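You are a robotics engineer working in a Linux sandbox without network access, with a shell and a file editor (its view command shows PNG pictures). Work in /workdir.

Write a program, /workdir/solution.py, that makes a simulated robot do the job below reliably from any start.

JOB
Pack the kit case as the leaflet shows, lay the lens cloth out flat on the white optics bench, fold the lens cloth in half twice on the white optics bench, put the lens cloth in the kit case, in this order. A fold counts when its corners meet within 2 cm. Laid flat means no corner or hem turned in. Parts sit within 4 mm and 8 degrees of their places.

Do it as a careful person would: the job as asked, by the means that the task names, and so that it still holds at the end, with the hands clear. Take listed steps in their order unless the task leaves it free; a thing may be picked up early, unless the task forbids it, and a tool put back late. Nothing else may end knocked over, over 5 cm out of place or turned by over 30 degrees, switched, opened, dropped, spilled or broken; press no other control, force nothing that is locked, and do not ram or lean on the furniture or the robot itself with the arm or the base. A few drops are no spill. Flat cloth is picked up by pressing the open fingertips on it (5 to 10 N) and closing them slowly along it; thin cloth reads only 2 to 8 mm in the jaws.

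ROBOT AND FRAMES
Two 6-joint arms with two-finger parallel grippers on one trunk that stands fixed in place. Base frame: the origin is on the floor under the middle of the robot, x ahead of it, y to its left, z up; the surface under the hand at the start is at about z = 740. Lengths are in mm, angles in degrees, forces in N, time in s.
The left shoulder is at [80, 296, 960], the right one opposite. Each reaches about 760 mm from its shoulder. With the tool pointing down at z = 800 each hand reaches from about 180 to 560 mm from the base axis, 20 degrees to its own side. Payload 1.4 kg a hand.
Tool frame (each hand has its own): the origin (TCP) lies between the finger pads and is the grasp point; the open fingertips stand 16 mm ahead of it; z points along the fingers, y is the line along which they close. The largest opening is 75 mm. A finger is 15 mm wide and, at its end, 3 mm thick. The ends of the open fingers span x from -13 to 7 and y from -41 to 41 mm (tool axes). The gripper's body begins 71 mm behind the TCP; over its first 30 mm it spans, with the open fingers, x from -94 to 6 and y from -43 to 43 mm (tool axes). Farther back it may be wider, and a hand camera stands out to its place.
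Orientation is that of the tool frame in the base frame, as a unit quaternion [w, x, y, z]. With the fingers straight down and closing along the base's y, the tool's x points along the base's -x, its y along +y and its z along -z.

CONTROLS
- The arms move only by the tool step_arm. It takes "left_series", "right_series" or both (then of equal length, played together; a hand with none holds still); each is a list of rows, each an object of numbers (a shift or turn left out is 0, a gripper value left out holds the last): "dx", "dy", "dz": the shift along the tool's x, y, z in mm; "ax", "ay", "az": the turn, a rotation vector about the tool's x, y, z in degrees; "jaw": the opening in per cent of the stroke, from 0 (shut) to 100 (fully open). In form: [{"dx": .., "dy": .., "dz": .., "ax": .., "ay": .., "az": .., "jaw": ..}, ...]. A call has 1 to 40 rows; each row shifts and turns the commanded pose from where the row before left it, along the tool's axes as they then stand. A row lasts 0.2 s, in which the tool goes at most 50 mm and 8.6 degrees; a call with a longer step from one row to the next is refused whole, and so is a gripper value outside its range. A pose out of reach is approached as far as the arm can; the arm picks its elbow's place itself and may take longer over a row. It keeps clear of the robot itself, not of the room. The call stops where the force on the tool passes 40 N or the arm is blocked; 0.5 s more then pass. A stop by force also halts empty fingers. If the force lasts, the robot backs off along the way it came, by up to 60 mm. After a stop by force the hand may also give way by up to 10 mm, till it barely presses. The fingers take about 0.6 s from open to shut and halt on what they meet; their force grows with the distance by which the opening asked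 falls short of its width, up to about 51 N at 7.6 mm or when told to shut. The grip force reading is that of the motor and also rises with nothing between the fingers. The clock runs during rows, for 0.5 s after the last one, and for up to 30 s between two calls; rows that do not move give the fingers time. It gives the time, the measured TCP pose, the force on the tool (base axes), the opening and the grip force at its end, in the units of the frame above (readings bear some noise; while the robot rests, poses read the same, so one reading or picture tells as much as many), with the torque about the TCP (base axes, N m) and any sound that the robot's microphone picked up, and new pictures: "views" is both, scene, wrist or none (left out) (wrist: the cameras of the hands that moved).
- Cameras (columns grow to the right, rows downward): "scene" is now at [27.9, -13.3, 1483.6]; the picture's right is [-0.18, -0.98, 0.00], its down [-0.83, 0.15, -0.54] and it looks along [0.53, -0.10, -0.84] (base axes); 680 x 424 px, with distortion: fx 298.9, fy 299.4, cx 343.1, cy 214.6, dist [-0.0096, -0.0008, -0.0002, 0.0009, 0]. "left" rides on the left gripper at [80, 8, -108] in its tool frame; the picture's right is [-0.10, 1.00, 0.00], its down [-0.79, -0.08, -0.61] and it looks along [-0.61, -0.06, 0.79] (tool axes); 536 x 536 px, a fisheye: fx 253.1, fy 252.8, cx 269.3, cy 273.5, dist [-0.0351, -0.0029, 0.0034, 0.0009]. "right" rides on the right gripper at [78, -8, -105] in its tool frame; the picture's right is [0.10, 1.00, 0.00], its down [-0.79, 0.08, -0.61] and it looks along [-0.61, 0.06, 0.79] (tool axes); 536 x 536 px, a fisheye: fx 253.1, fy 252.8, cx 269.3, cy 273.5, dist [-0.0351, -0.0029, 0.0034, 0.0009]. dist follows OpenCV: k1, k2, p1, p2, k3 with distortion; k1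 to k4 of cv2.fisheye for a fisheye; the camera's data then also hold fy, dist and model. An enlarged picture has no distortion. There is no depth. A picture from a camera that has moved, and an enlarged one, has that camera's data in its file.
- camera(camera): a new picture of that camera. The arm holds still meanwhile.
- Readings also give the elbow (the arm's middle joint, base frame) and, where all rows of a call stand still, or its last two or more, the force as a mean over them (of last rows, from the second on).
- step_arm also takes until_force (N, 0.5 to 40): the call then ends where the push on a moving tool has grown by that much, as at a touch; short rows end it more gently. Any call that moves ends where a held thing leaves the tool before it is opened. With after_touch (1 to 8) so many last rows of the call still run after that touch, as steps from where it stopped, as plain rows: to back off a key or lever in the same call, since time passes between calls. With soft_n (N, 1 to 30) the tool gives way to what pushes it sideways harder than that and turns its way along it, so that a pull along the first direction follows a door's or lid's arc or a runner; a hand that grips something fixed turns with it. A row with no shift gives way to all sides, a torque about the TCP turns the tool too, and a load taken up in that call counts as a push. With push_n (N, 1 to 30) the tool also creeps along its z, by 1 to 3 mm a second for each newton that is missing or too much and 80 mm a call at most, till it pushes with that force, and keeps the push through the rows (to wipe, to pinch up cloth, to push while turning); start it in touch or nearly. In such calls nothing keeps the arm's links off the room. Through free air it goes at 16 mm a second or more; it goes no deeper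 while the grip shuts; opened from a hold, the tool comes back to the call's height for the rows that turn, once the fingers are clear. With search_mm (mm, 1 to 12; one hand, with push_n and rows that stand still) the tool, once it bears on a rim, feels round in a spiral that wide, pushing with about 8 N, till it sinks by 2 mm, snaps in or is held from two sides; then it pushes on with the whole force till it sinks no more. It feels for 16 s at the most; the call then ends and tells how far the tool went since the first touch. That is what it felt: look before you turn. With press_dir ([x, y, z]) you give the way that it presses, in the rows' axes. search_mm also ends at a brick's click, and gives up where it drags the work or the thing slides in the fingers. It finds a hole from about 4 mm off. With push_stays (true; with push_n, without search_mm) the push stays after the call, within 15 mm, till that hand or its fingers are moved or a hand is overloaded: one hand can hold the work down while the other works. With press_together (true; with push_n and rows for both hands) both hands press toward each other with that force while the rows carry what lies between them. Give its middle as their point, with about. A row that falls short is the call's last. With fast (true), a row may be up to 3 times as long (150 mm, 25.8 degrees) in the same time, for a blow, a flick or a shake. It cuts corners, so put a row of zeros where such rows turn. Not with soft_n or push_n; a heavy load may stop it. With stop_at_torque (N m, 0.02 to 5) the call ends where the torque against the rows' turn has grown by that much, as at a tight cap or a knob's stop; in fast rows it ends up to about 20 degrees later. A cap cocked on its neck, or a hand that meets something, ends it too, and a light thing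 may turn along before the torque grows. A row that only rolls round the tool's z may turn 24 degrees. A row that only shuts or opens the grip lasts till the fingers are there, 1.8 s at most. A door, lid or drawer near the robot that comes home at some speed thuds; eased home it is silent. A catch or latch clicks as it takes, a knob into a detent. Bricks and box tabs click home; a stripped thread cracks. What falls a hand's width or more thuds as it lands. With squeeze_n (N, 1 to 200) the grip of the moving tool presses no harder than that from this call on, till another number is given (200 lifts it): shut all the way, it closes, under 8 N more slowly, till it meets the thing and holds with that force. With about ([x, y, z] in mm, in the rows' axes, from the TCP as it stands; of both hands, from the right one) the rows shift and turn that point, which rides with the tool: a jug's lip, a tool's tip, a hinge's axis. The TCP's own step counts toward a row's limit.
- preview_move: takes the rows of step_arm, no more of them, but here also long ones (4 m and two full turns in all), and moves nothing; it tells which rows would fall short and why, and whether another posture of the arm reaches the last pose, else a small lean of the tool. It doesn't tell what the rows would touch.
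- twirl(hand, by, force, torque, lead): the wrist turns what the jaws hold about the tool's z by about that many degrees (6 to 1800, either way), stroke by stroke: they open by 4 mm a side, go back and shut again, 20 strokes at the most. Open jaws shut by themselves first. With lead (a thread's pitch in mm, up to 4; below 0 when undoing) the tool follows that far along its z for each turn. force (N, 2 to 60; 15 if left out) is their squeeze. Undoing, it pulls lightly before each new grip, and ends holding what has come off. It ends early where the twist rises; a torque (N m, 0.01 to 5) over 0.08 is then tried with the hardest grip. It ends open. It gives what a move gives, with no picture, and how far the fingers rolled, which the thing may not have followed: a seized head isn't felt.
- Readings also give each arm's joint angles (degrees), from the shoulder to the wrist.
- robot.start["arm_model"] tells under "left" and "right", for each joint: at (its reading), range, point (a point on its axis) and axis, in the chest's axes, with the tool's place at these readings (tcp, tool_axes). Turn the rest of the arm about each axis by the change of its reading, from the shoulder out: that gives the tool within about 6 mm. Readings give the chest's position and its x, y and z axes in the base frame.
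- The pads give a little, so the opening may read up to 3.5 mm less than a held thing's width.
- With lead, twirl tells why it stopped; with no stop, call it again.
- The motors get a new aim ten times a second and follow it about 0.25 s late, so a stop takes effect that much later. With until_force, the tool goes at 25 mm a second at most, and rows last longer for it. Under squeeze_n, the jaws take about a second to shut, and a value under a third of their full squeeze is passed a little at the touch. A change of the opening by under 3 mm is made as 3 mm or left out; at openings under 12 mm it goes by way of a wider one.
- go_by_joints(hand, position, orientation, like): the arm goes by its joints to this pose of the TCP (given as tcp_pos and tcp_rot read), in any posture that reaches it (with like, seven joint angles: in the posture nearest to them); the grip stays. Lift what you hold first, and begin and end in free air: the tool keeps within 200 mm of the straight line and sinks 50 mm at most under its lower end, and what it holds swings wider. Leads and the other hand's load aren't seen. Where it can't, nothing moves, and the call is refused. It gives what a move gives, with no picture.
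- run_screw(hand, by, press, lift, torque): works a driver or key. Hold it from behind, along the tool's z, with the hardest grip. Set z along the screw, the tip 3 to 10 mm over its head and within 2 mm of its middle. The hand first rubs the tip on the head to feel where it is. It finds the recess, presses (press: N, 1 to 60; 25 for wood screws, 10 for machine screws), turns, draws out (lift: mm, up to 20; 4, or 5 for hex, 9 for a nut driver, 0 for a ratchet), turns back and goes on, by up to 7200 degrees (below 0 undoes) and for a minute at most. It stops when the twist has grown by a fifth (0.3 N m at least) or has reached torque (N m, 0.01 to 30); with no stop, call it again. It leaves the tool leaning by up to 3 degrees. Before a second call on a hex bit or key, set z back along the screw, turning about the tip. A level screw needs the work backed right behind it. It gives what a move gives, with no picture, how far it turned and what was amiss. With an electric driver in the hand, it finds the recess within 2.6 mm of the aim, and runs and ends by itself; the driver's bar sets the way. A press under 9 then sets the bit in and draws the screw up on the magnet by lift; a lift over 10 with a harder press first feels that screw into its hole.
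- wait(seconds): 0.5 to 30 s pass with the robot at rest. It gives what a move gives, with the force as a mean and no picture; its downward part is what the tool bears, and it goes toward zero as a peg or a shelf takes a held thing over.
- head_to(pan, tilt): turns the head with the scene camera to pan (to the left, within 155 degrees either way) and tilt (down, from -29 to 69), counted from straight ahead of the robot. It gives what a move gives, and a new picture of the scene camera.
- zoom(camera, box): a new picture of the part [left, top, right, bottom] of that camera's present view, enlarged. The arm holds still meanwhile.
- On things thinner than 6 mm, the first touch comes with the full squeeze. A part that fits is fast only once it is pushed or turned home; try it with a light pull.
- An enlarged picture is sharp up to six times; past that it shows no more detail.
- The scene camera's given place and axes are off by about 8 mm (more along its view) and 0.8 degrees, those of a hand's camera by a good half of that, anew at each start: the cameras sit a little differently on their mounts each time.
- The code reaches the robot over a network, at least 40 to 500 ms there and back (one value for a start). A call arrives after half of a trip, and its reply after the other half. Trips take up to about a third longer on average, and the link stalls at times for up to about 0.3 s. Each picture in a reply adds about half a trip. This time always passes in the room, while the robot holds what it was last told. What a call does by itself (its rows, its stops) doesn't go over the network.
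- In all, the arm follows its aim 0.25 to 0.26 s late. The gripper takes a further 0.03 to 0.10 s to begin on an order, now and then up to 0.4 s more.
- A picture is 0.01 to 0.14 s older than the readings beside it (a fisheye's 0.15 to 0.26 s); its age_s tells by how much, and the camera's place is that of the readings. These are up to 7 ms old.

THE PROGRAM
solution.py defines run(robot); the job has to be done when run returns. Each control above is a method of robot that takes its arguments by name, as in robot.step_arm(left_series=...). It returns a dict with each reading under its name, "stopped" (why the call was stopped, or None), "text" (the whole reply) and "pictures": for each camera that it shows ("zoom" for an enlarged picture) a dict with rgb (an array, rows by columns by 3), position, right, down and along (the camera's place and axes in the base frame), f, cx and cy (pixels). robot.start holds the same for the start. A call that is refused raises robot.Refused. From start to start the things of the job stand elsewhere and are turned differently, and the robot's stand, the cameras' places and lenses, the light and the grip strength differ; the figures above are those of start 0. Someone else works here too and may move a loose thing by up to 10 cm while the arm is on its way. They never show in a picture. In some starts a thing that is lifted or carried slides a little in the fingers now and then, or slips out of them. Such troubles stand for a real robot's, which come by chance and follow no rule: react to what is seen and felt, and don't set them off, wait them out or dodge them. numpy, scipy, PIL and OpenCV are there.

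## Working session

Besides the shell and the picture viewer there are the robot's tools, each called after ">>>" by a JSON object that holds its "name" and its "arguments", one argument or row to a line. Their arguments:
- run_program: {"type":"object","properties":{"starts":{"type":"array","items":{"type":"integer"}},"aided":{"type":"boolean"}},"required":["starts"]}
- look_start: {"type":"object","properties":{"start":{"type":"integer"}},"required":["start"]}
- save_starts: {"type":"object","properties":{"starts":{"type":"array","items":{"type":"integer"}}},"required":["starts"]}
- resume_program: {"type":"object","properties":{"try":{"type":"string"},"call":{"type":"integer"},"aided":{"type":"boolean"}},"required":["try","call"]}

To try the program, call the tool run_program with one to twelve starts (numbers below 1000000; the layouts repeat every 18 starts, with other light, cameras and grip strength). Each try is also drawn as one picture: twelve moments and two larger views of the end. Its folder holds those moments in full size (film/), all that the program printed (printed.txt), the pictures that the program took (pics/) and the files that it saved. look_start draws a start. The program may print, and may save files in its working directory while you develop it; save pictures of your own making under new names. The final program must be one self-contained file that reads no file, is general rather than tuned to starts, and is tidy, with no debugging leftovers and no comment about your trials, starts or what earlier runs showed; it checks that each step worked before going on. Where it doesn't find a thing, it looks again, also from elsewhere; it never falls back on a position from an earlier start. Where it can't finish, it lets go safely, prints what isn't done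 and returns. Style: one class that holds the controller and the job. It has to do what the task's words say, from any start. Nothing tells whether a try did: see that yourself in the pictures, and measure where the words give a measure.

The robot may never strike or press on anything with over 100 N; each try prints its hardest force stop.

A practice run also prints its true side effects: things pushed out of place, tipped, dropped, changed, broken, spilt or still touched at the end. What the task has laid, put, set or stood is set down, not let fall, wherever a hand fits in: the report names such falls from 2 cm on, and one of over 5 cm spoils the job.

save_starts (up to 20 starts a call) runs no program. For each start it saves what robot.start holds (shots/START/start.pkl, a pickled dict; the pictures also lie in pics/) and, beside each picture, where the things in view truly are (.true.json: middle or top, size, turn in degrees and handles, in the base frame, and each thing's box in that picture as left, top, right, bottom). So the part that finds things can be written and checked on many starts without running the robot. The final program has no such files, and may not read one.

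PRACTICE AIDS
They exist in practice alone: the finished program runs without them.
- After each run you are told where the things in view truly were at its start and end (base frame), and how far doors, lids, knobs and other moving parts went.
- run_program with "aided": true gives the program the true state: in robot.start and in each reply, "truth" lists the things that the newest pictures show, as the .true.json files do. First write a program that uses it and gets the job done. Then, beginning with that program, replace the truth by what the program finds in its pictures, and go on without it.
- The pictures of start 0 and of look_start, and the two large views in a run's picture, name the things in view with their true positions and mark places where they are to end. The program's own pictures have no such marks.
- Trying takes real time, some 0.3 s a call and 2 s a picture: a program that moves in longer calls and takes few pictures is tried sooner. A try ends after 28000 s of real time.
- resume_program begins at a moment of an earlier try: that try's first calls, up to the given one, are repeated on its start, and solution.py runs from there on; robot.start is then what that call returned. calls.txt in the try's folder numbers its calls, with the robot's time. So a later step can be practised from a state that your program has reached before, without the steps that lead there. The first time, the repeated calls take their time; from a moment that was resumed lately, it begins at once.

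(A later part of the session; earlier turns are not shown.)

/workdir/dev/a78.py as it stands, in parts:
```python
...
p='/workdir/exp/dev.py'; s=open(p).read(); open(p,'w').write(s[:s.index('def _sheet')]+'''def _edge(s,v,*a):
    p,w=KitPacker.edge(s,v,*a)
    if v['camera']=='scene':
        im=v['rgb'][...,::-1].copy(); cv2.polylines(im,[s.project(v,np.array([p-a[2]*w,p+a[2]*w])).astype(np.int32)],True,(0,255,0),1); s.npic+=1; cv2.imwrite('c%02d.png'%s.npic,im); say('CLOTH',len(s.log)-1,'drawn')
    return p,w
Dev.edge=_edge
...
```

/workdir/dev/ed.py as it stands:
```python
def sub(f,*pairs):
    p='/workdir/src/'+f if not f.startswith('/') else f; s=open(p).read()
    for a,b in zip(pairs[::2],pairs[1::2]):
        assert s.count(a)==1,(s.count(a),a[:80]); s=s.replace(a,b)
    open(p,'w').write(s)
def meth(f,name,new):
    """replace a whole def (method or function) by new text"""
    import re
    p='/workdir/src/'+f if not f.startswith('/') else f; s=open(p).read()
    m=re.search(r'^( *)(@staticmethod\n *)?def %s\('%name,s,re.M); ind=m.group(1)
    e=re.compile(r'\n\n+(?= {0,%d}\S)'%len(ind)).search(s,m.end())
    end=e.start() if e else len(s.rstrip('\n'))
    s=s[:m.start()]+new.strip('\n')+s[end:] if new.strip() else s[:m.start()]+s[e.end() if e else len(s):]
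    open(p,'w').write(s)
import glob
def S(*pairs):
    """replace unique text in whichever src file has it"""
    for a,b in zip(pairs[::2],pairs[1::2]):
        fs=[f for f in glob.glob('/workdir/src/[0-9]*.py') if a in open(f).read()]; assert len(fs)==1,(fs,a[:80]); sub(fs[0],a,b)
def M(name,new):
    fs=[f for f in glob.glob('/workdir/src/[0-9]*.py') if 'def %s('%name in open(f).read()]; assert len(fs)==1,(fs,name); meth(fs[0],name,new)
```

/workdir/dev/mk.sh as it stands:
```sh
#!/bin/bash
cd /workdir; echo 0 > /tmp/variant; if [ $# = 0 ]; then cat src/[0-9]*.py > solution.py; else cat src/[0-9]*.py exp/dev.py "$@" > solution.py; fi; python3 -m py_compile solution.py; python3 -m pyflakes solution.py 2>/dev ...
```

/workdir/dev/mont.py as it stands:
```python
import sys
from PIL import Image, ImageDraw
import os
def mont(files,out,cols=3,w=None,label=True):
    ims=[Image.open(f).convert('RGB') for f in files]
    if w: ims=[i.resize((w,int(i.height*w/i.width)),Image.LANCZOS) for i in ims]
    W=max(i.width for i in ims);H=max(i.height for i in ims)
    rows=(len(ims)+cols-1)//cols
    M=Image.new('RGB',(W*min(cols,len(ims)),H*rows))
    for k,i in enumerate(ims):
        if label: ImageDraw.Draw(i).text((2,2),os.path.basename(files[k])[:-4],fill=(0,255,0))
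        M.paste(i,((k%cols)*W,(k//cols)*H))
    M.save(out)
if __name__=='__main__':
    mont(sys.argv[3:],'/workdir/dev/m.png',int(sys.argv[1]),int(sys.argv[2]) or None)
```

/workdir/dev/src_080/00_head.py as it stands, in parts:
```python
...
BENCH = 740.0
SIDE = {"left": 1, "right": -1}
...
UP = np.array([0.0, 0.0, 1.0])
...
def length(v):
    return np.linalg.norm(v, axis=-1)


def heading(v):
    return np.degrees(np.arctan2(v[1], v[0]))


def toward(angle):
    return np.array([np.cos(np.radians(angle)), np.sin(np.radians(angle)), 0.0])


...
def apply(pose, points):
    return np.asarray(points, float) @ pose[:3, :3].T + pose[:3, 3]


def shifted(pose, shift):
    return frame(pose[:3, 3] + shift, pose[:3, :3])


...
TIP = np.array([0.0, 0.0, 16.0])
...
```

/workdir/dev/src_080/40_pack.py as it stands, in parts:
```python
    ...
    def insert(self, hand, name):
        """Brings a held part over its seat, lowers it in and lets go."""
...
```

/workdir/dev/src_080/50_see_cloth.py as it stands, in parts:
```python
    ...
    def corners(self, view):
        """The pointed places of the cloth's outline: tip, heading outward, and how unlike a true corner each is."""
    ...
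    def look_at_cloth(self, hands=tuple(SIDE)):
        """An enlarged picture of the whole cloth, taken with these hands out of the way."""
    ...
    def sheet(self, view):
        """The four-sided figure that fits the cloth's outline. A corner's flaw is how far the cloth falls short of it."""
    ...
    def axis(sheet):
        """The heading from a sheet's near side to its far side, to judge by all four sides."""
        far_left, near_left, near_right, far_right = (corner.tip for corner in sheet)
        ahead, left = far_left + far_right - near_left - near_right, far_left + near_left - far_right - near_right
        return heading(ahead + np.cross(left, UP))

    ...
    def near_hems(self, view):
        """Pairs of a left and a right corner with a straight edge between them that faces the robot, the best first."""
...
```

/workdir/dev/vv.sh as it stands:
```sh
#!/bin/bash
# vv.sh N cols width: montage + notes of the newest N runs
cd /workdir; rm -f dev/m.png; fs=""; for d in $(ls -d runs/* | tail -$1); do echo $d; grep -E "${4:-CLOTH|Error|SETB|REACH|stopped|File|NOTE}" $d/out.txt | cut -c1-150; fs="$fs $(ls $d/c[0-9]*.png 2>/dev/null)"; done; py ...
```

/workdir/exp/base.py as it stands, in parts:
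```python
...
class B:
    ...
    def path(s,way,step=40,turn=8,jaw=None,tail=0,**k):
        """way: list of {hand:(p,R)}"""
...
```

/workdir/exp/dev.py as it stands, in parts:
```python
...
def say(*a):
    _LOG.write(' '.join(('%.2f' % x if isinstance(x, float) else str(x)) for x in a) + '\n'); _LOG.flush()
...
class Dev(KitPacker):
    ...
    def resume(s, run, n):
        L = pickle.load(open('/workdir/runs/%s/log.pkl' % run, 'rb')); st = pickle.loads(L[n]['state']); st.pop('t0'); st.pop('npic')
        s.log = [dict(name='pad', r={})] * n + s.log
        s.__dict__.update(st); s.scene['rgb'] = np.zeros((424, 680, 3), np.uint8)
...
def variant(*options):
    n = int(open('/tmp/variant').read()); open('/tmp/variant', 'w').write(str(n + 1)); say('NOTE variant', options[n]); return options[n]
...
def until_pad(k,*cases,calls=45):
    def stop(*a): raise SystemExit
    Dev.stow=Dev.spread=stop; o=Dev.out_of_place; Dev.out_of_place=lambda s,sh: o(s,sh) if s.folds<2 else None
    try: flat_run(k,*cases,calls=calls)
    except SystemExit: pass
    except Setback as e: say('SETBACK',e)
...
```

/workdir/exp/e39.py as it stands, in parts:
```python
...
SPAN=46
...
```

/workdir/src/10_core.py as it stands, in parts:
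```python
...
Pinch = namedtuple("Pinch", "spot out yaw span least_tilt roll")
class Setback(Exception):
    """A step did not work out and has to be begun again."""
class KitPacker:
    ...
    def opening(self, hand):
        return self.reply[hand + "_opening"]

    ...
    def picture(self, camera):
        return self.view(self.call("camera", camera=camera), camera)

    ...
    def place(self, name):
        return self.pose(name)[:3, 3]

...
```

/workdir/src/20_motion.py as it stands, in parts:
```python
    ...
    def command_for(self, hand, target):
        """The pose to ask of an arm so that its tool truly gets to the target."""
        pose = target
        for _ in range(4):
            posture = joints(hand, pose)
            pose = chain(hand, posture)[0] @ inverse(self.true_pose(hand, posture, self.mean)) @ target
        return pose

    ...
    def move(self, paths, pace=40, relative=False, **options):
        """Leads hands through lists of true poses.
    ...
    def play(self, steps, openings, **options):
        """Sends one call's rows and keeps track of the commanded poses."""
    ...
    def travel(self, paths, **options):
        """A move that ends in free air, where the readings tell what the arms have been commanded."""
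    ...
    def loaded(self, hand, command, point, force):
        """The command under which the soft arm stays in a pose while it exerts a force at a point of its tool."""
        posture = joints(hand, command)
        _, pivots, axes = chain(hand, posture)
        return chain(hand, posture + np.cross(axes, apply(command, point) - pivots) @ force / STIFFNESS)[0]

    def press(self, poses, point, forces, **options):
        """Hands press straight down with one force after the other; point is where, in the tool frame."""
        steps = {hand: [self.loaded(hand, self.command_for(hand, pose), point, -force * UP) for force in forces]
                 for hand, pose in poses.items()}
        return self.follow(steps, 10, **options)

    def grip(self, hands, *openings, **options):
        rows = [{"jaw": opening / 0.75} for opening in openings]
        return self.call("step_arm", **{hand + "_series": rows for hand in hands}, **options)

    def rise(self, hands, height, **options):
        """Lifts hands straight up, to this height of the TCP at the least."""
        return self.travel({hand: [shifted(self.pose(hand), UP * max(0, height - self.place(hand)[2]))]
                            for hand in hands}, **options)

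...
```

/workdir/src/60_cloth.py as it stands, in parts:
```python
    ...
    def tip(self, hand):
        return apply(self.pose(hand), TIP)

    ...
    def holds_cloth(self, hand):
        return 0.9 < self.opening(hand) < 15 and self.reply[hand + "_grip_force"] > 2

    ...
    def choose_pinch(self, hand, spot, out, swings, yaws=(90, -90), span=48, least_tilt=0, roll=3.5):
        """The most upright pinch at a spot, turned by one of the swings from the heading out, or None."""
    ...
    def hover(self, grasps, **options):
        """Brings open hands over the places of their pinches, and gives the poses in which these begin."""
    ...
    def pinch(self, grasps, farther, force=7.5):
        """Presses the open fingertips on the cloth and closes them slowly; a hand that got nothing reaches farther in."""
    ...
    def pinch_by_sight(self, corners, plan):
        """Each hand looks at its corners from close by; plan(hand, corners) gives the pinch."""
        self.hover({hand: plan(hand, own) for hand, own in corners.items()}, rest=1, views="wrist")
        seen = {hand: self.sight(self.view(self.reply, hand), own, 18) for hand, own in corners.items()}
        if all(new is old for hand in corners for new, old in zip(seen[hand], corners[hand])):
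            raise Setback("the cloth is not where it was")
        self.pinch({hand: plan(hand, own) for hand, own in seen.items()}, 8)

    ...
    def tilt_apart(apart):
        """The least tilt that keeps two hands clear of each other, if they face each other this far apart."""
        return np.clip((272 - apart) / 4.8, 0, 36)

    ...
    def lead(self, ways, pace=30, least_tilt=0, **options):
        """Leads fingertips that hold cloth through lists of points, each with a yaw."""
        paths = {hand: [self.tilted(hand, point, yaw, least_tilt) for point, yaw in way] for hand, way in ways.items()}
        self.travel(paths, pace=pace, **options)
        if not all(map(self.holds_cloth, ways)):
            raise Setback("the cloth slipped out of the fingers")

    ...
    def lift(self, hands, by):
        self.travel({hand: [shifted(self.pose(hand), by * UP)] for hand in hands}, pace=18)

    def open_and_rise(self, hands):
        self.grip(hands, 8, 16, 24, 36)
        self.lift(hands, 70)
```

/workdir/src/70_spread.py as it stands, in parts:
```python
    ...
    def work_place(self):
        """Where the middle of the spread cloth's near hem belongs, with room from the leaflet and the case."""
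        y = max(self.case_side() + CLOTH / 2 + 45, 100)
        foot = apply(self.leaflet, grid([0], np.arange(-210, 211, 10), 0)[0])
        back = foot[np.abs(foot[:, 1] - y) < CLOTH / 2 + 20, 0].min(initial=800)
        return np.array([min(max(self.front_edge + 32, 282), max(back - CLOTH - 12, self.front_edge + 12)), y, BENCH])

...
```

```bash
cd /workdir; cp -r src dev/src_085; python3 - <<'E'
import sys; sys.path.insert(0,'dev')
from ed import *
M('fold','''
    def fold(self, _, sheet):
        """Both hands lift the cloth by its middle line, so that its halves hang side by side, and lay these down as one."""
        ahead, inset, span = self.axis(sheet), 14 + 6 * self.folds, 46
        ends = {"left": sheet.far_left.tip + sheet.near_left.tip, "right": sheet.far_right.tip + sheet.near_right.tip}
        spots = {hand: ends[hand] / 2 - side * inset * toward(ahead + 90) for hand, side in SIDE.items()}
        least_tilt = self.tilt_apart(length(spots["left"] - spots["right"]))
        self.pinch({hand: Pinch(spots[hand] + span / 2 * toward(ahead), ahead + 180, ahead - 90 * side, span, least_tilt, 0)
                    for hand, side in SIDE.items()}, 0)
        x, y, edge = (self.tip("left") + self.tip("right"))[0] / 2, self.work_place()[1] - 50 * self.folds, self.front_edge
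        width = length(self.tip("left") - self.tip("right")) + 14
        def both(pace, *way):
            self.lead({hand: [(np.array([x, y + side * width / 2, BENCH + z]), -90 * side) for x, z in way]
                       for hand, side in SIDE.items()}, pace, least_tilt, rest=1)
        self.lift(SIDE, 60)
        both(18, (x, 120), (x - 40, 175))
        both(22, (edge - 30, 175), (edge - 30, 95))
        both(16, (edge + 40, 85), (edge + 120, 50), (edge + 200, 12))
        self.open_and_rise(SIDE)
        self.crease = 0
''')
M('let_go','')
S('''            self.play(steps, span * shares, squeeze_n=200)
''','''            if self.play(steps, span * shares, squeeze_n=200)["stopped"]:
                any(not self.grip(grasps, 0, 0)["stopped"] for _ in range(3))
''',
'''INSET = ((16, 16), (16, 30))
DEEP = (24, 30)
ARC = ((135, -20), (95, 8), (67, -4), (40, -7), (18, -2))
PULL = (13, 10)
ROLL = (3.5, 4.5, 6)
TRIES = 1
''','')
M('take_near_hem','''
    def take_near_hem(self, view):
        """Both hands pinch the best near hem that they can get at, just inside of its corners."""
        for left, right in self.near_hems(view):
            across, least_tilt = heading(left.tip - right.tip), self.tilt_apart(length(left.tip - right.tip) - 26)
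            def plan(hand, corners):
                spot = corners[0].tip - 13 * SIDE[hand] * toward(across) + 23 * toward(across - 90)
                return self.choose_pinch(hand, spot, across + 90, (0, 12, -12, 24, -24, 36, -36, 50, -50),
                                         (90 * SIDE[hand],), least_tilt=least_tilt)
            if plan("left", [left]) and plan("right", [right]):
                self.pinch_by_sight({"left": [left], "right": [right]}, plan)
                return True
        return False
''')
S('self.take_near_hem(self.near_hems(view))','self.take_near_hem(view)')
E
cat > exp/e40.py <<'E'
def main(k):
    run,n=variant(('084_start2',163),('085_start12',197)); k.resume(run,n); k.folds=1
    v=k.look_at_cloth(); k.fold(v,k.sheet(v)); k.look_at_cloth(); k.snap('pad')
E
dev/mk.sh exp/e40.py
```

```text
(no output)
```

>>> {"name": "resume_program", "arguments": {
  "try": "084_start2",
  "call": 163,
  "aided": true
}}

```text
start 2: the program ran to its end; ended at 449 s after 17 calls; force stops 0; side effects: none; picture: runs/086_start2/film.png
truly, at the start (base frame, mm): vision camera middle [576.0, -184.0, 765.0], turned -124.0 degrees; camera lens middle [466.0, -75.0, 765.0], turned 121.0 degrees; dust cap middle [387.0, -229.0, 748.0], turned 40.0 degrees; lens cap middle [566.0, -73.0, 748.0], turned -89.0 degrees; lens cloth middle [431.0, 240.0, 763.0], its own corners [[408.0, 292.0, 741.0], [462.0, 242.0, 741.0], [488.0, 109.0, 741.0], [409.0, 245.0, 786.0]], 20% lying open; white optics bench top [555.0, -80.0, 740.0], turned -90.0 degrees; kit case top [410.0, -405.0, 744.0], turned -90.0 degrees; kit case middle [448.0, -405.0, 757.0], turned -90.0 degrees
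truly, at the end (base frame, mm): vision camera middle [556.0, -351.0, 769.0], turned -180.0 degrees; camera lens middle [556.0, -458.0, 769.0], turned 76.0 degrees; dust cap middle [556.0, -351.0, 798.0], turned 26.0 degrees; lens cap middle [556.0, -458.0, 796.0], turned -134.0 degrees; lens cloth middle [382.0, 57.0, 748.0], its own corners [[273.0, 61.0, 741.0], [276.0, 37.0, 741.0], [318.0, -27.0, 749.0], [333.0, -3.0, 741.0]], 31% lying open; white optics bench top [555.0, -80.0, 740.0], turned -90.0 degrees; kit case top [410.0, -405.0, 744.0], turned -90.0 degrees; kit case middle [448.0, -405.0, 757.0], turned -90.0 degrees; small carriage middle [395.0, 860.0, 767.0], turned -98.0 degrees
```

>>> {"name": "resume_program", "arguments": {
  "try": "085_start12",
  "call": 197,
  "aided": true
}}

```text
start 12: the program ran to its end; ended at 456 s after 18 calls; force stops 0; side effects: none; picture: runs/087_start12/film.png
truly, at the start (base frame, mm): vision camera middle [489.0, -26.0, 765.0], turned -128.0 degrees; camera lens middle [555.0, -95.0, 765.0], turned 78.0 degrees; dust cap middle [390.0, -163.0, 748.0], turned 20.0 degrees; lens cap middle [545.0, -181.0, 748.0], turned -34.0 degrees; lens cloth middle [534.0, 214.0, 762.0], its own corners [[513.0, 278.0, 741.0], [562.0, 211.0, 741.0], [588.0, 81.0, 741.0], [501.0, 222.0, 774.0]], 21% lying open; white optics bench top [605.0, -30.0, 740.0], turned -90.0 degrees; kit case top [460.0, -355.0, 744.0], turned -90.0 degrees; kit case middle [498.0, -355.0, 757.0], turned -90.0 degrees
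truly, at the end (base frame, mm): vision camera middle [606.0, -301.0, 769.0], turned 180.0 degrees; camera lens middle [608.0, -409.0, 769.0], turned 51.0 degrees; dust cap middle [606.0, -301.0, 799.0], turned 7.0 degrees; lens cap middle [608.0, -409.0, 797.0], turned -62.0 degrees; lens cloth middle [438.0, 65.0, 745.0], its own corners [[332.0, 84.0, 741.0], [381.0, -2.0, 741.0], [368.0, -19.0, 741.0], [329.0, 47.0, 741.0]], 33% lying open; white optics bench top [605.0, -30.0, 740.0], turned -90.0 degrees; kit case top [460.0, -355.0, 744.0], turned -90.0 degrees; kit case middle [498.0, -355.0, 757.0], turned -90.0 degrees
```

```bash
cd /workdir; dev/vv.sh 2 2 500
```

```text
runs/086_start2
NOTE variant ('084_start2', 163)
CLOTH 165 open 0.51 sides [298  12 291   6] z [ 5  1 13  9] seen [291 144 296 146] 2 [1 1 2 1] x 272..576
NOTE pinch 170 l [428  93 746] yaw -93 tilt 35 op 2.6 r [420  -3 747] yaw 87 tilt 36 op 2.0
CLOTH 179 open 0.31 sides [24 77 29 88] z [1 1 9 1] seen [143 177  81 138] 82 [1 1 0 0] x 279..476
CLOTH 180 pad [[283, 67, 741], [286, 43, 741], [328, -21, 749], [343, 3, 741]]
runs/087_start12
NOTE variant ('085_start12', 197)
CLOTH 199 open 0.50 sides [  5 294   5 294] z [1 2 1 1] seen [285 144 298 143] 4 [2 1 5 2] x 324..628
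204 t433/47 l [484.4 106.4 760.3] yaw -95 tilt 35 F [0 0 1] op 8.2 squee=200  stopped in row 10 (left hand): the held thing left the tool; 
204 t433/47 r [473.9 -11.6 761.9] yaw 86 tilt 36 F [0 0 1] op 11.6 squee=200  stopped in row 10 (left hand): the held thing left the tool; 
NOTE pinch 205 l [483  98 746] yaw -94 tilt 35 op 3.0 r [474  -4 747] yaw 86 tilt 36 op 2.0
CLOTH 214 open 0.33 sides [99 21 77 37] z [1 1 1 1] seen [151 196  92 134] 87 [ 1 12  1  1] x 337..544
CLOTH 215 pad [[342, 86, 741], [391, 0, 741], [378, -17, 741], [339, 49, 741]]
```

View /workdir/dev/m.png

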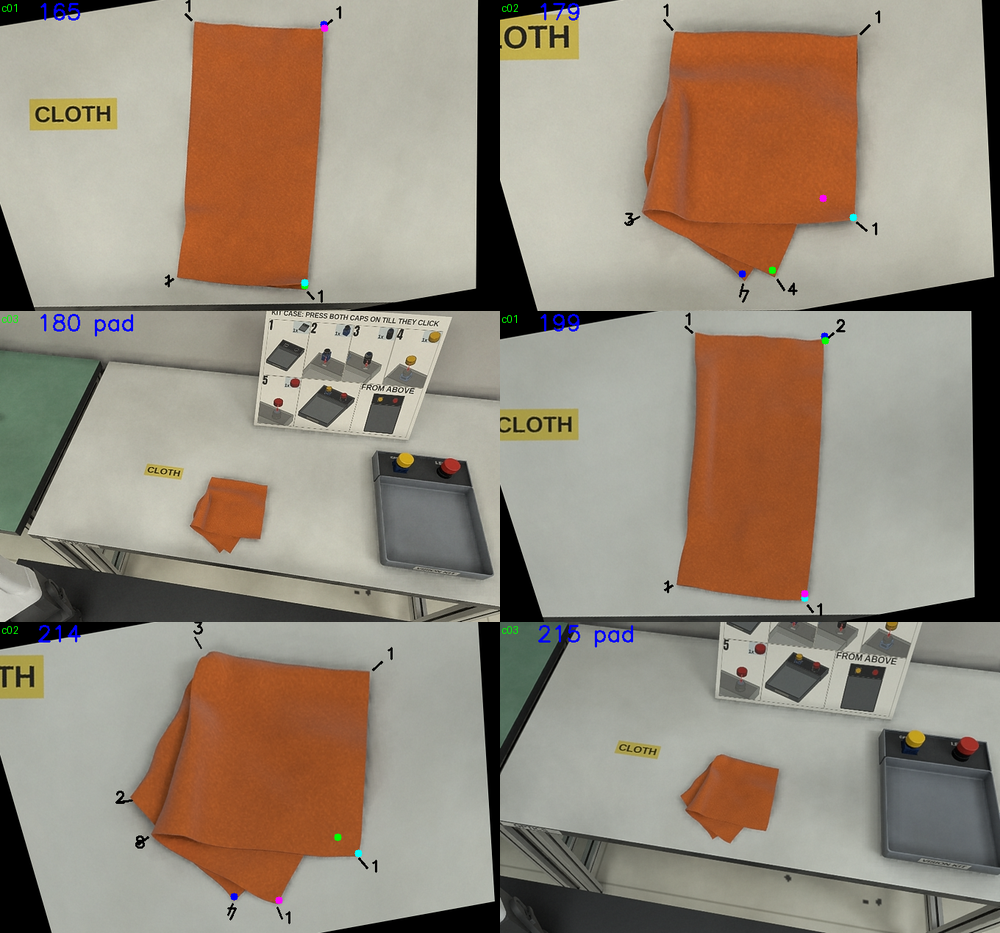

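```bash
cd /workdir; cat > exp/e41.py <<'E'
def show(k):
    def f(s,*a,_f=Dev.lead,**o):
        r=_f(s,*a,**o); keep=s.reply; p=(s.tip('left')+s.tip('right'))/2; s.cl('',p-[0,0,50],110); s.wf(s.picture('right'),'R'); s.wf(s.picture('left'),'L'); s.reply=keep
    Dev.lead=f
    def g(s,*a,_f=Dev.pinch,**o):
        r=_f(s,*a,**o); keep=s.reply; p=(s.tip('left')+s.tip('right'))/2; s.cl('',p,150); s.w('right','R',130); s.w('left','L',130); s.reply=keep
    Dev.pinch=g
def main(k):
    run,n=variant(('084_start2',163),('085_start12',197)); k.resume(run,n); k.folds=1
    v=KitPacker.look_at_cloth(k); show(k); k.fold(v,k.sheet(v))
E
dev/mk.sh exp/e41.py
```

```text
(no output)
```

>>> {"name": "resume_program", "arguments": {
  "try": "084_start2",
  "call": 163,
  "aided": true
}}

```text
start 2: the program ran to its end; ended at 454 s after 25 calls; force stops 0; side effects: none; picture: runs/088_start2/film.png
truly, at the start (base frame, mm): vision camera middle [576.0, -184.0, 765.0], turned -124.0 degrees; camera lens middle [466.0, -75.0, 765.0], turned 121.0 degrees; dust cap middle [387.0, -229.0, 748.0], turned 40.0 degrees; lens cap middle [566.0, -73.0, 748.0], turned -89.0 degrees; lens cloth middle [431.0, 240.0, 763.0], its own corners [[408.0, 292.0, 741.0], [462.0, 242.0, 741.0], [488.0, 109.0, 741.0], [409.0, 245.0, 786.0]], 20% lying open; white optics bench top [555.0, -80.0, 740.0], turned -90.0 degrees; kit case top [410.0, -405.0, 744.0], turned -90.0 degrees; kit case middle [448.0, -405.0, 757.0], turned -90.0 degrees
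truly, at the end (base frame, mm): vision camera middle [556.0, -351.0, 769.0], turned -180.0 degrees; lens cloth middle [395.0, 40.0, 744.0], its own corners [[320.0, -25.0, 741.0], [319.0, -27.0, 744.0], [323.0, -28.0, 755.0], [336.0, -34.0, 741.0]], 25% lying open; white optics bench top [555.0, -80.0, 740.0], turned -90.0 degrees; leaflet middle [758.0, -183.0, 873.0], turned -89.0 degrees; kit case middle [448.0, -405.0, 757.0], turned -90.0 degrees
```

```bash
cd /workdir; dev/vv.sh 1 3 480
```

```text
runs/088_start2
NOTE variant ('084_start2', 163)
NOTE pinch 170 l [428  95 746] yaw -93 tilt 35 op 3.2 r [421  -3 748] yaw 87 tilt 36 op 2.6
CLOTH 171  [[554, -41, 745], [293, -20, 741], [297, -20, 753], [552, -40, 749]] 0.46 760.00 sides [262.  13. 256.   5.] 
CLOTH 176  [[395, -24, 776], [383, -25, 779], [373, -31, 790], [400, -18, 782]] 0.08 926.00 sides [12. 16. 31. 10.] 
CLOTH 180  [[234, -21, 697], [225, -23, 702], [214, -29, 714], [238, -18, 705]] 0.08 848.00 sides [10. 17. 28.  9.] 
CLOTH 184  [[331, -19, 741], [330, -21, 744], [335, -23, 755], [346, -28, 741]] 0.23 768.00 sides [ 4. 12. 18. 17.] 
```

View /workdir/dev/m.png

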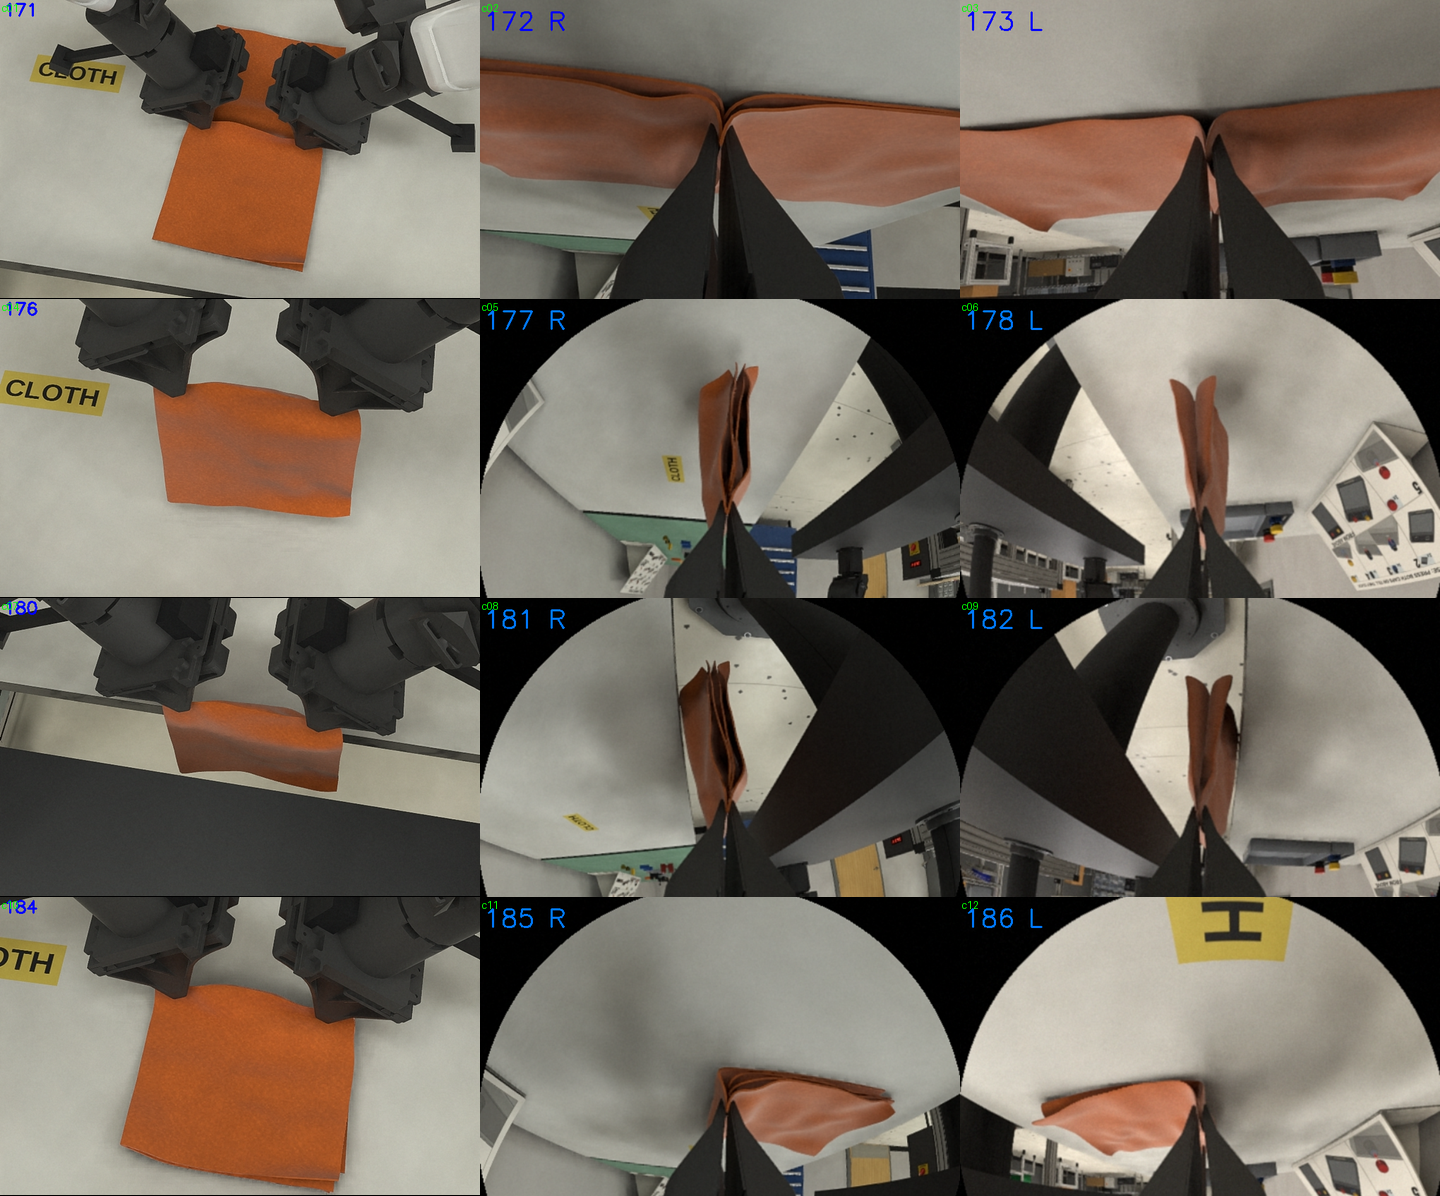

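```bash
cd /workdir; python3 - <<'E'
import sys; sys.path.insert(0,'dev')
from ed import *
S('14 + 6 * self.folds, 46','14 + 6 * self.folds, 46 + 24 * self.folds')
E
cat > exp/e40.py <<'E'
def g(s,*a,_f=Dev.lift,**o):
    r=_f(s,*a,**o)
    if a[1]==60: keep=s.reply; s.w('right','R',70); s.reply=keep
Dev.lift=g
def main(k):
    run,n=variant(('084_start2',163),('085_start12',197)); k.resume(run,n); k.folds=1
    v=KitPacker.look_at_cloth(k); k.fold(v,k.sheet(v)); k.look_at_cloth()
E
dev/mk.sh exp/e40.py
```

```text
(no output)
```

>>> {"name": "resume_program", "arguments": {
  "try": "084_start2",
  "call": 163,
  "aided": true
}}

```text
start 2: the program ran to its end; ended at 450 s after 17 calls; force stops 0; side effects: none; picture: runs/089_start2/film.png
truly, at the start (base frame, mm): vision camera middle [576.0, -184.0, 765.0], turned -124.0 degrees; camera lens middle [466.0, -75.0, 765.0], turned 121.0 degrees; dust cap middle [387.0, -229.0, 748.0], turned 40.0 degrees; lens cap middle [566.0, -73.0, 748.0], turned -89.0 degrees; lens cloth middle [431.0, 240.0, 763.0], its own corners [[408.0, 292.0, 741.0], [462.0, 242.0, 741.0], [488.0, 109.0, 741.0], [409.0, 245.0, 786.0]], 20% lying open; white optics bench top [555.0, -80.0, 740.0], turned -90.0 degrees; kit case top [410.0, -405.0, 744.0], turned -90.0 degrees; kit case middle [448.0, -405.0, 757.0], turned -90.0 degrees
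truly, at the end (base frame, mm): vision camera middle [556.0, -351.0, 769.0], turned -180.0 degrees; camera lens middle [556.0, -458.0, 769.0], turned 76.0 degrees; dust cap middle [556.0, -351.0, 798.0], turned 26.0 degrees; lens cap middle [556.0, -458.0, 796.0], turned -134.0 degrees; lens cloth middle [409.0, 40.0, 747.0], its own corners [[342.0, -33.0, 741.0], [335.0, -26.0, 744.0], [338.0, -26.0, 756.0], [359.0, -37.0, 741.0]], 25% lying open; white optics bench top [555.0, -80.0, 740.0], turned -90.0 degrees; kit case top [410.0, -405.0, 744.0], turned -90.0 degrees; kit case middle [448.0, -405.0, 757.0], turned -90.0 degrees; small carriage middle [395.0, 860.0, 767.0], turned -98.0 degrees
```

>>> {"name": "resume_program", "arguments": {
  "try": "085_start12",
  "call": 197,
  "aided": true
}}

```text
start 12: the program ran to its end; ended at 448 s after 17 calls; force stops 0; side effects: none; picture: runs/090_start12/film.png
truly, at the start (base frame, mm): vision camera middle [489.0, -26.0, 765.0], turned -128.0 degrees; camera lens middle [555.0, -95.0, 765.0], turned 78.0 degrees; dust cap middle [390.0, -163.0, 748.0], turned 20.0 degrees; lens cap middle [545.0, -181.0, 748.0], turned -34.0 degrees; lens cloth middle [534.0, 214.0, 762.0], its own corners [[513.0, 278.0, 741.0], [562.0, 211.0, 741.0], [588.0, 81.0, 741.0], [501.0, 222.0, 774.0]], 21% lying open; white optics bench top [605.0, -30.0, 740.0], turned -90.0 degrees; kit case top [460.0, -355.0, 744.0], turned -90.0 degrees; kit case middle [498.0, -355.0, 757.0], turned -90.0 degrees
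truly, at the end (base frame, mm): vision camera middle [606.0, -301.0, 769.0], turned 180.0 degrees; camera lens middle [608.0, -409.0, 769.0], turned 51.0 degrees; dust cap middle [606.0, -301.0, 799.0], turned 7.0 degrees; lens cap middle [608.0, -409.0, 797.0], turned -62.0 degrees; lens cloth middle [465.0, 40.0, 745.0], its own corners [[394.0, -33.0, 741.0], [409.0, -36.0, 741.0], [388.0, -21.0, 741.0], [392.0, -22.0, 741.0]], 27% lying open; white optics bench top [605.0, -30.0, 740.0], turned -90.0 degrees; kit case top [460.0, -355.0, 744.0], turned -90.0 degrees; kit case middle [498.0, -355.0, 757.0], turned -90.0 degrees
```

```bash
cd /workdir; dev/vv.sh 2 4 400
```

```text
runs/089_start2
NOTE variant ('084_start2', 163)
NOTE pinch 170 l [428  94 746] yaw -93 tilt 35 op 3.2 r [421  -3 748] yaw 87 tilt 35 op 3.5
CLOTH 180 open 0.25 sides [10 12 28 17] z [ 1  4 16  1] seen [145 157 156 146] 4 [8 0 8 3] x 341..499
runs/090_start12
NOTE variant ('085_start12', 197)
NOTE pinch 204 l [480  97 746] yaw -94 tilt 35 op 3.3 r [472  -4 748] yaw 86 tilt 36 op 4.0
CLOTH 214 open 0.27 sides [15 26  4 11] z [1 1 1 1] seen [152 161 160 147] 3 [3 1 9 5] x 396..556
```

View /workdir/dev/m.png

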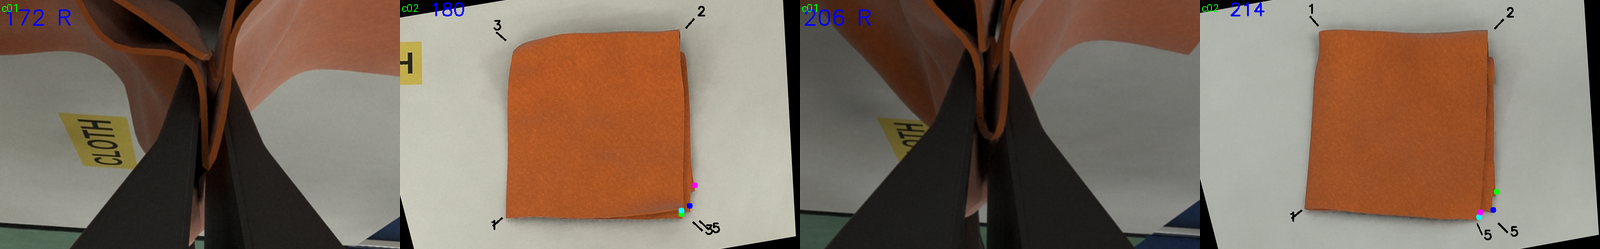

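```bash
cd /workdir; cat > exp/e42.py <<'E'
def main(k):
    run,n,span,ins,force=variant(('085_start12',197,46,20,7.5),('085_start12',197,70,20,7.5),('085_start12',197,56,30,12)); k.resume(run,n); k.folds=1
    v=KitPacker.look_at_cloth(k); sheet=k.sheet(v); ahead=k.axis(sheet)
    ends = {"left": sheet.far_left.tip + sheet.near_left.tip, "right": sheet.far_right.tip + sheet.near_right.tip}
    spots = {hand: ends[hand] / 2 - side * (ins if side<0 else 40-ins) * toward(ahead + 90) for hand, side in SIDE.items()}
    def play(s, steps, openings, _p=Dev.play, **o):
        if 'squeeze_n' not in o: return _p(s, steps, openings, **o)
        a=int(np.argmax(openings<14))
        r=_p(s,{h:v[:a] for h,v in steps.items()},openings[:a],**o); s.w('right','op%.1f'%r['right_opening'],60); c=np.array(s.T['lens cloth']['own_corners']); say('NOTE',length(c-np.roll(c,1,0)))
        r=_p(s,{h:v[a:] for h,v in steps.items()},openings[a:],**o); return r
    Dev.play=play
    k.pinch({hand: Pinch(spots[hand] + span / 2 * toward(ahead), ahead + 180, ahead - 90 * side, span, 35, 0) for hand, side in SIDE.items()}, 0, force)
    for h in (0,20,40):
        if h: k.lift(SIDE,h)
        k.w('right','op%.1f'%k.opening('right'),60); c=np.array(k.T['lens cloth']['own_corners']); say('NOTE',length(c-np.roll(c,1,0)))
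E
dev/mk.sh exp/e42.py
```

```text
(no output)
```

>>> {"name": "resume_program", "arguments": {
  "try": "085_start12",
  "call": 197,
  "aided": true
}}

```text
start 12: the program ran to its end; ended at 424 s after 14 calls; force stops 0; side effects: lens cloth is still touched; picture: runs/091_start12/film.png
truly, at the start (base frame, mm): vision camera middle [489.0, -26.0, 765.0], turned -128.0 degrees; camera lens middle [555.0, -95.0, 765.0], turned 78.0 degrees; dust cap middle [390.0, -163.0, 748.0], turned 20.0 degrees; lens cap middle [545.0, -181.0, 748.0], turned -34.0 degrees; lens cloth middle [534.0, 214.0, 762.0], its own corners [[513.0, 278.0, 741.0], [562.0, 211.0, 741.0], [588.0, 81.0, 741.0], [501.0, 222.0, 774.0]], 21% lying open; white optics bench top [605.0, -30.0, 740.0], turned -90.0 degrees; kit case top [460.0, -355.0, 744.0], turned -90.0 degrees; kit case middle [498.0, -355.0, 757.0], turned -90.0 degrees
truly, at the end (base frame, mm): lens cloth middle [472.0, 42.0, 762.0], its own corners [[584.0, -23.0, 741.0], [569.0, -28.0, 742.0], [362.0, -21.0, 741.0], [358.0, -19.0, 741.0]], 37% lying open; white optics bench top [605.0, -30.0, 740.0], turned -90.0 degrees; leaflet middle [795.0, -65.0, 873.0], turned -90.0 degrees; kit case middle [498.0, -355.0, 757.0], turned -90.0 degrees
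```

>>> {"name": "resume_program", "arguments": {
  "try": "085_start12",
  "call": 197,
  "aided": true
}}

```text
start 12: the program ran to its end; ended at 431 s after 15 calls; force stops 0; side effects: lens cloth is still touched; picture: runs/092_start12/film.png
truly, at the start (base frame, mm): vision camera middle [489.0, -26.0, 765.0], turned -128.0 degrees; camera lens middle [555.0, -95.0, 765.0], turned 78.0 degrees; dust cap middle [390.0, -163.0, 748.0], turned 20.0 degrees; lens cap middle [545.0, -181.0, 748.0], turned -34.0 degrees; lens cloth middle [534.0, 214.0, 762.0], its own corners [[513.0, 278.0, 741.0], [562.0, 211.0, 741.0], [588.0, 81.0, 741.0], [501.0, 222.0, 774.0]], 21% lying open; white optics bench top [605.0, -30.0, 740.0], turned -90.0 degrees; kit case top [460.0, -355.0, 744.0], turned -90.0 degrees; kit case middle [498.0, -355.0, 757.0], turned -90.0 degrees
truly, at the end (base frame, mm): lens cloth middle [468.0, 38.0, 764.0], its own corners [[577.0, -29.0, 741.0], [554.0, -36.0, 742.0], [367.0, -23.0, 741.0], [370.0, -24.0, 741.0]], 35% lying open; white optics bench top [605.0, -30.0, 740.0], turned -90.0 degrees; leaflet middle [795.0, -65.0, 873.0], turned -90.0 degrees; kit case middle [498.0, -355.0, 757.0], turned -90.0 degrees
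```

>>> {"name": "resume_program", "arguments": {
  "try": "085_start12",
  "call": 197,
  "aided": true
}}

```text
start 12: the program ran to its end; ended at 417 s after 9 calls; force stops 0; side effects: lens cloth is still touched; picture: runs/093_start12/film.png
truly, at the start (base frame, mm): vision camera middle [489.0, -26.0, 765.0], turned -128.0 degrees; camera lens middle [555.0, -95.0, 765.0], turned 78.0 degrees; dust cap middle [390.0, -163.0, 748.0], turned 20.0 degrees; lens cap middle [545.0, -181.0, 748.0], turned -34.0 degrees; lens cloth middle [534.0, 214.0, 762.0], its own corners [[513.0, 278.0, 741.0], [562.0, 211.0, 741.0], [588.0, 81.0, 741.0], [501.0, 222.0, 774.0]], 21% lying open; white optics bench top [605.0, -30.0, 740.0], turned -90.0 degrees; kit case top [460.0, -355.0, 744.0], turned -90.0 degrees; kit case middle [498.0, -355.0, 757.0], turned -90.0 degrees
truly, at the end (base frame, mm): lens cloth middle [469.0, 35.0, 743.0], its own corners [[602.0, -48.0, 741.0], [597.0, -49.0, 742.0], [327.0, -26.0, 741.0], [332.0, -25.0, 741.0]], 49% lying open; white optics bench top [605.0, -30.0, 740.0], turned -90.0 degrees; leaflet middle [795.0, -65.0, 873.0], turned -90.0 degrees; kit case middle [498.0, -355.0, 757.0], turned -90.0 degrees
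```

```bash
cd /workdir; dev/vv.sh 3 4 400
```

```text
runs/091_start12
NOTE variant ('085_start12', 197, 46, 20, 7.5)
NOTE [276.2  13.6 266.4   3.2]
NOTE pinch 206 l [483  97 746] yaw -94 tilt 35 op 2.6 r [472  -4 748] yaw 85 tilt 35 op 2.0
NOTE [281.2  15.3 266.3   3.3]
NOTE [277.1  16.6 259.3   4.2]
NOTE [226.   15.8 207.1   4.5]
runs/092_start12
NOTE variant ('085_start12', 197, 70, 20, 7.5)
NOTE [250.2  11.2 244.3   5.1]
206 t426/45 l [484.9 104.8 761.7] yaw -94 tilt 35 F [ 0  0 -1] op 6.3 squee=200  stopped in row 2 (right hand): the held thing left the tool; 
206 t426/45 r [471.8 -11.5 761.9] yaw 86 tilt 36 F [0 0 0] op 8.2 squee=200  stopped in row 2 (right hand): the held thing left the tool; 
NOTE pinch 207 l [483  98 748] yaw -94 tilt 35 op 2.6 r [472  -3 747] yaw 86 tilt 35 op 3.3
NOTE [252.6  18.5 238.1   3.6]
NOTE [253.5  23.9 234.2   3.6]
NOTE [207.1  24.1 187.5   3.2]
runs/093_start12
NOTE variant ('085_start12', 197, 56, 30, 12)
204 t417/20 l [484.9 118.3 757.8] yaw -94 tilt 34 F [0 0 1] op 41.2 squee=200  stopped in row 5 (left hand): the held thing left the tool;  
204 t417/20 r [473.   -1.  760.5] yaw 86 tilt 36 F [ 0 -1  1] op 40.9 squee=200  stopped in row 5 (left hand): the held thing left the tool;  
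NOTE [273.    6.2 272.1   5. ]
  File "solution.py", line 1684, in run
  File "solution.py", line 1796, in main
  File "solution.py", line 1729, in _pinch
  File "solution.py", line 1350, in pinch
    if self.play(steps, span * shares, squeeze_n=200)["stopped"]:
  File "solution.py", line 1794, in play
  File "solution.py", line 753, in play
  File "solution.py", line 1659, in call
  File "solution.py", line 324, in call
NOTE EXC
```

View /workdir/dev/m.png

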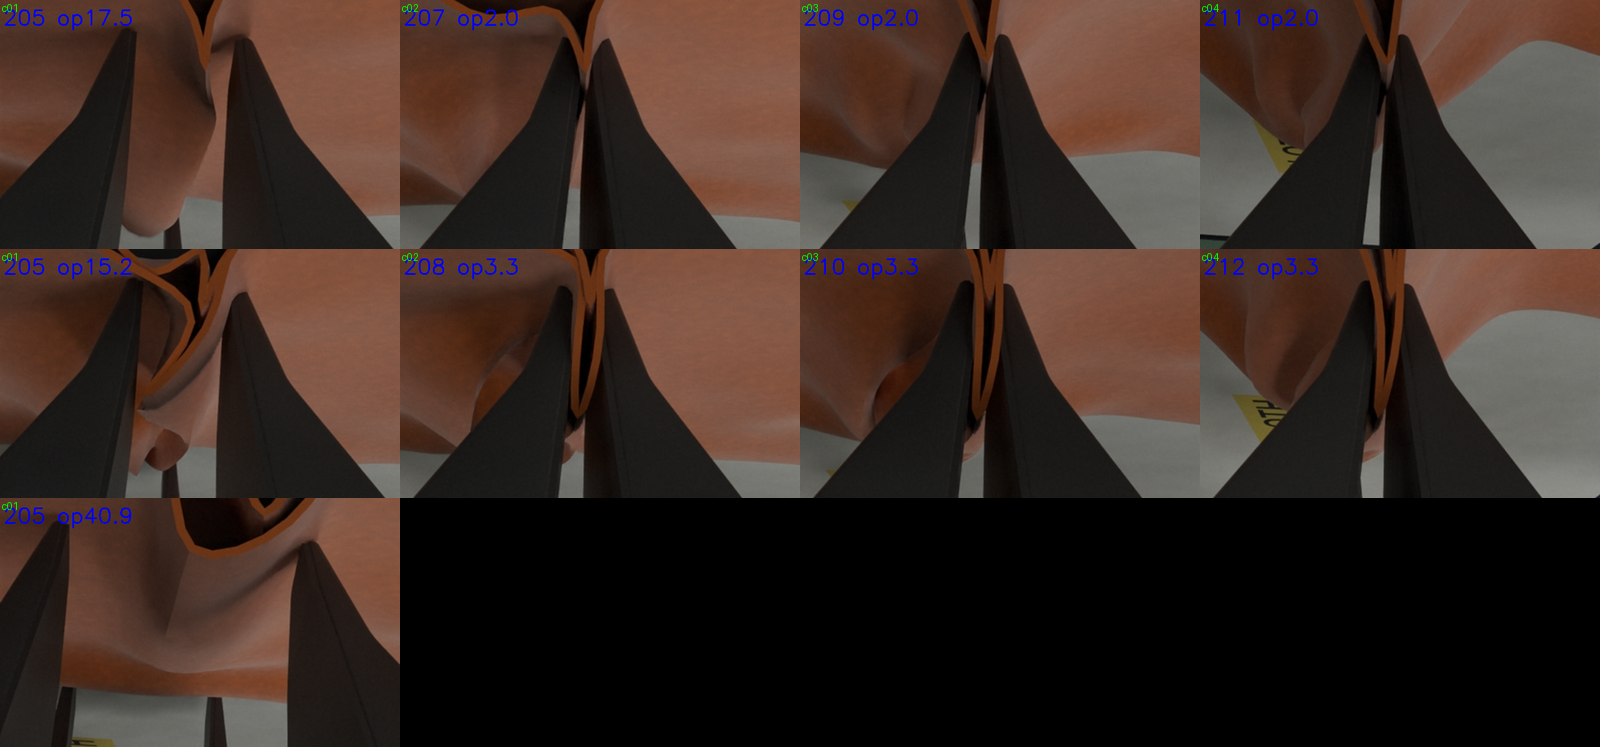

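```bash
cd /workdir; python3 - <<'E'
import sys; sys.path.insert(0,'dev')
from ed import *
M('pinch','''
    def gather(self, grasps, poses, span, force=7.5):
        """Presses the open fingertips down and closes them slowly, going on where a call is cut short."""
        for _ in range(4):
            openings = np.r_[np.arange(min(span, *map(self.opening, poses)), 2, -3.9), np.zeros(6)]
            loads = force * np.minimum(np.arange(len(openings))[::-1] / 3, 1)
            ways = {hand: [shifted(poses[hand], -0.4 * (grasp.roll > 2) * (span - opening) * toward(grasp.out)) for opening in openings]
                    for hand, grasp in grasps.items()}
            self.press({hand: way[0] for hand, way in ways.items()}, TIP, [force])
            steps = {hand: [self.loaded(hand, self.command_for(hand, pose), TIP, -load * UP) for pose, load in zip(way, loads)]
                     for hand, way in ways.items()}
            if not self.play(steps, openings, squeeze_n=200)["stopped"]:
                return

    def pinch(self, grasps, farther):
        """Hands pinch up the cloth; one that got nothing reaches farther in."""
        for _ in range(3):
            span = min(grasp.span if grasp else 0 for grasp in grasps.values())
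            poses = self.hover({hand: grasp and grasp._replace(span=span) for hand, grasp in grasps.items()})
            self.travel({hand: [shifted(pose, 24 * UP)] for hand, pose in poses.items()})
            self.move({hand: [pose] for hand, pose in poses.items()}, pace=10, relative=True)
            self.gather(grasps, poses, span)
            grasps = {hand: grasp._replace(spot=grasp.spot - farther * toward(grasp.out))
                      for hand, grasp in grasps.items() if not self.holds_cloth(hand)}
            if not grasps:
                return
            self.rise(grasps, BENCH + 50, pace=8, jaw=20)
        raise Setback("the fingers did not get hold of the cloth")
''')
S('14 + 6 * self.folds, 46 + 24 * self.folds','14 + 6 * self.folds, SPAN[self.folds]',
 'spots[hand] + span / 2 * toward(ahead), ahead + 180','spots[hand] + (span / 2 + BIAS[hand][self.folds]) * toward(ahead), ahead + 180',
 '(edge + 120, 50), (edge + 200, 12))','(edge + 120, 50), (edge + END[0], END[1]))',
 'CLOTH = 290.0\n','CLOTH = 290.0\nSPAN = (46, 60)\nBIAS = {"left": (0, -3), "right": (-2, -6)}\nEND = (185, 20)\n')
E
cat >> exp/dev.py <<'E'
def _fold(s,v,sh):
    """labels the true corners by layer and reports their offsets"""
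    off=lambda: np.array(s.T['lens cloth']['own_corners'])+(s.place('case')-s.T['kit case']['centre'])*[1,1,0]
    if 'lens cloth' not in s.T: return KitPacker.fold(s,v,sh)
    c=off(); a=s.axis(sh); far=(c-c.mean(0))@toward(a)>0; left=(c-c.mean(0))@toward(a+90)>0; n=s.folds; s.c0=c; s.sh0=sh
    if n==0: s.inner=far
    KitPacker.fold(s,v,sh); s.pending=(n,far,left)
Dev.fold=_fold
def _look2(s,*a,_f=Dev.look_at_cloth):
    v=_f(s,*a)
    if getattr(s,'pending',None):
        n,far,left=s.pending; s.pending=None; c=np.array(s.T['lens cloth']['own_corners']); I=lambda p:p.round().astype(int).tolist()
        try:
            if n==0: say('FOLD1 bottom-top L',I(c[far&left][0]-c[~far&left][0]),'R',I(c[far&~left][0]-c[~far&~left][0]))
            else:
                i=s.inner; s.order=[np.flatnonzero(m)[0] for m in (~far&~i,~far&i,far&i,far&~i)]; d=c[s.order]-c.mean(0)*[1,1,0]-[0,0,740]
                say('FOLD2 top..bottom',I(d),'max %.0f'%length(c[:,None]-c).max())
        except Exception as e: say('FOLD?',n,I(c-c.mean(0)))
    return v
Dev.look_at_cloth=_look2
def _gather(s,grasps,poses,span,*a):
    say('NOTE land',*['%s %s'%(h[0],(s.tip(h)-apply(poses[h],TIP)).round(1)) for h in poses]); return KitPacker.gather(s,grasps,poses,span,*a)
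Dev.gather=_gather
E
cat > exp/e43.py <<'E'
def main(k): until_pad(k,(2,133),(12,161),(0,234),(6,157),calls=90)
E
dev/mk.sh exp/e43.py
```

```text
(no output)
```

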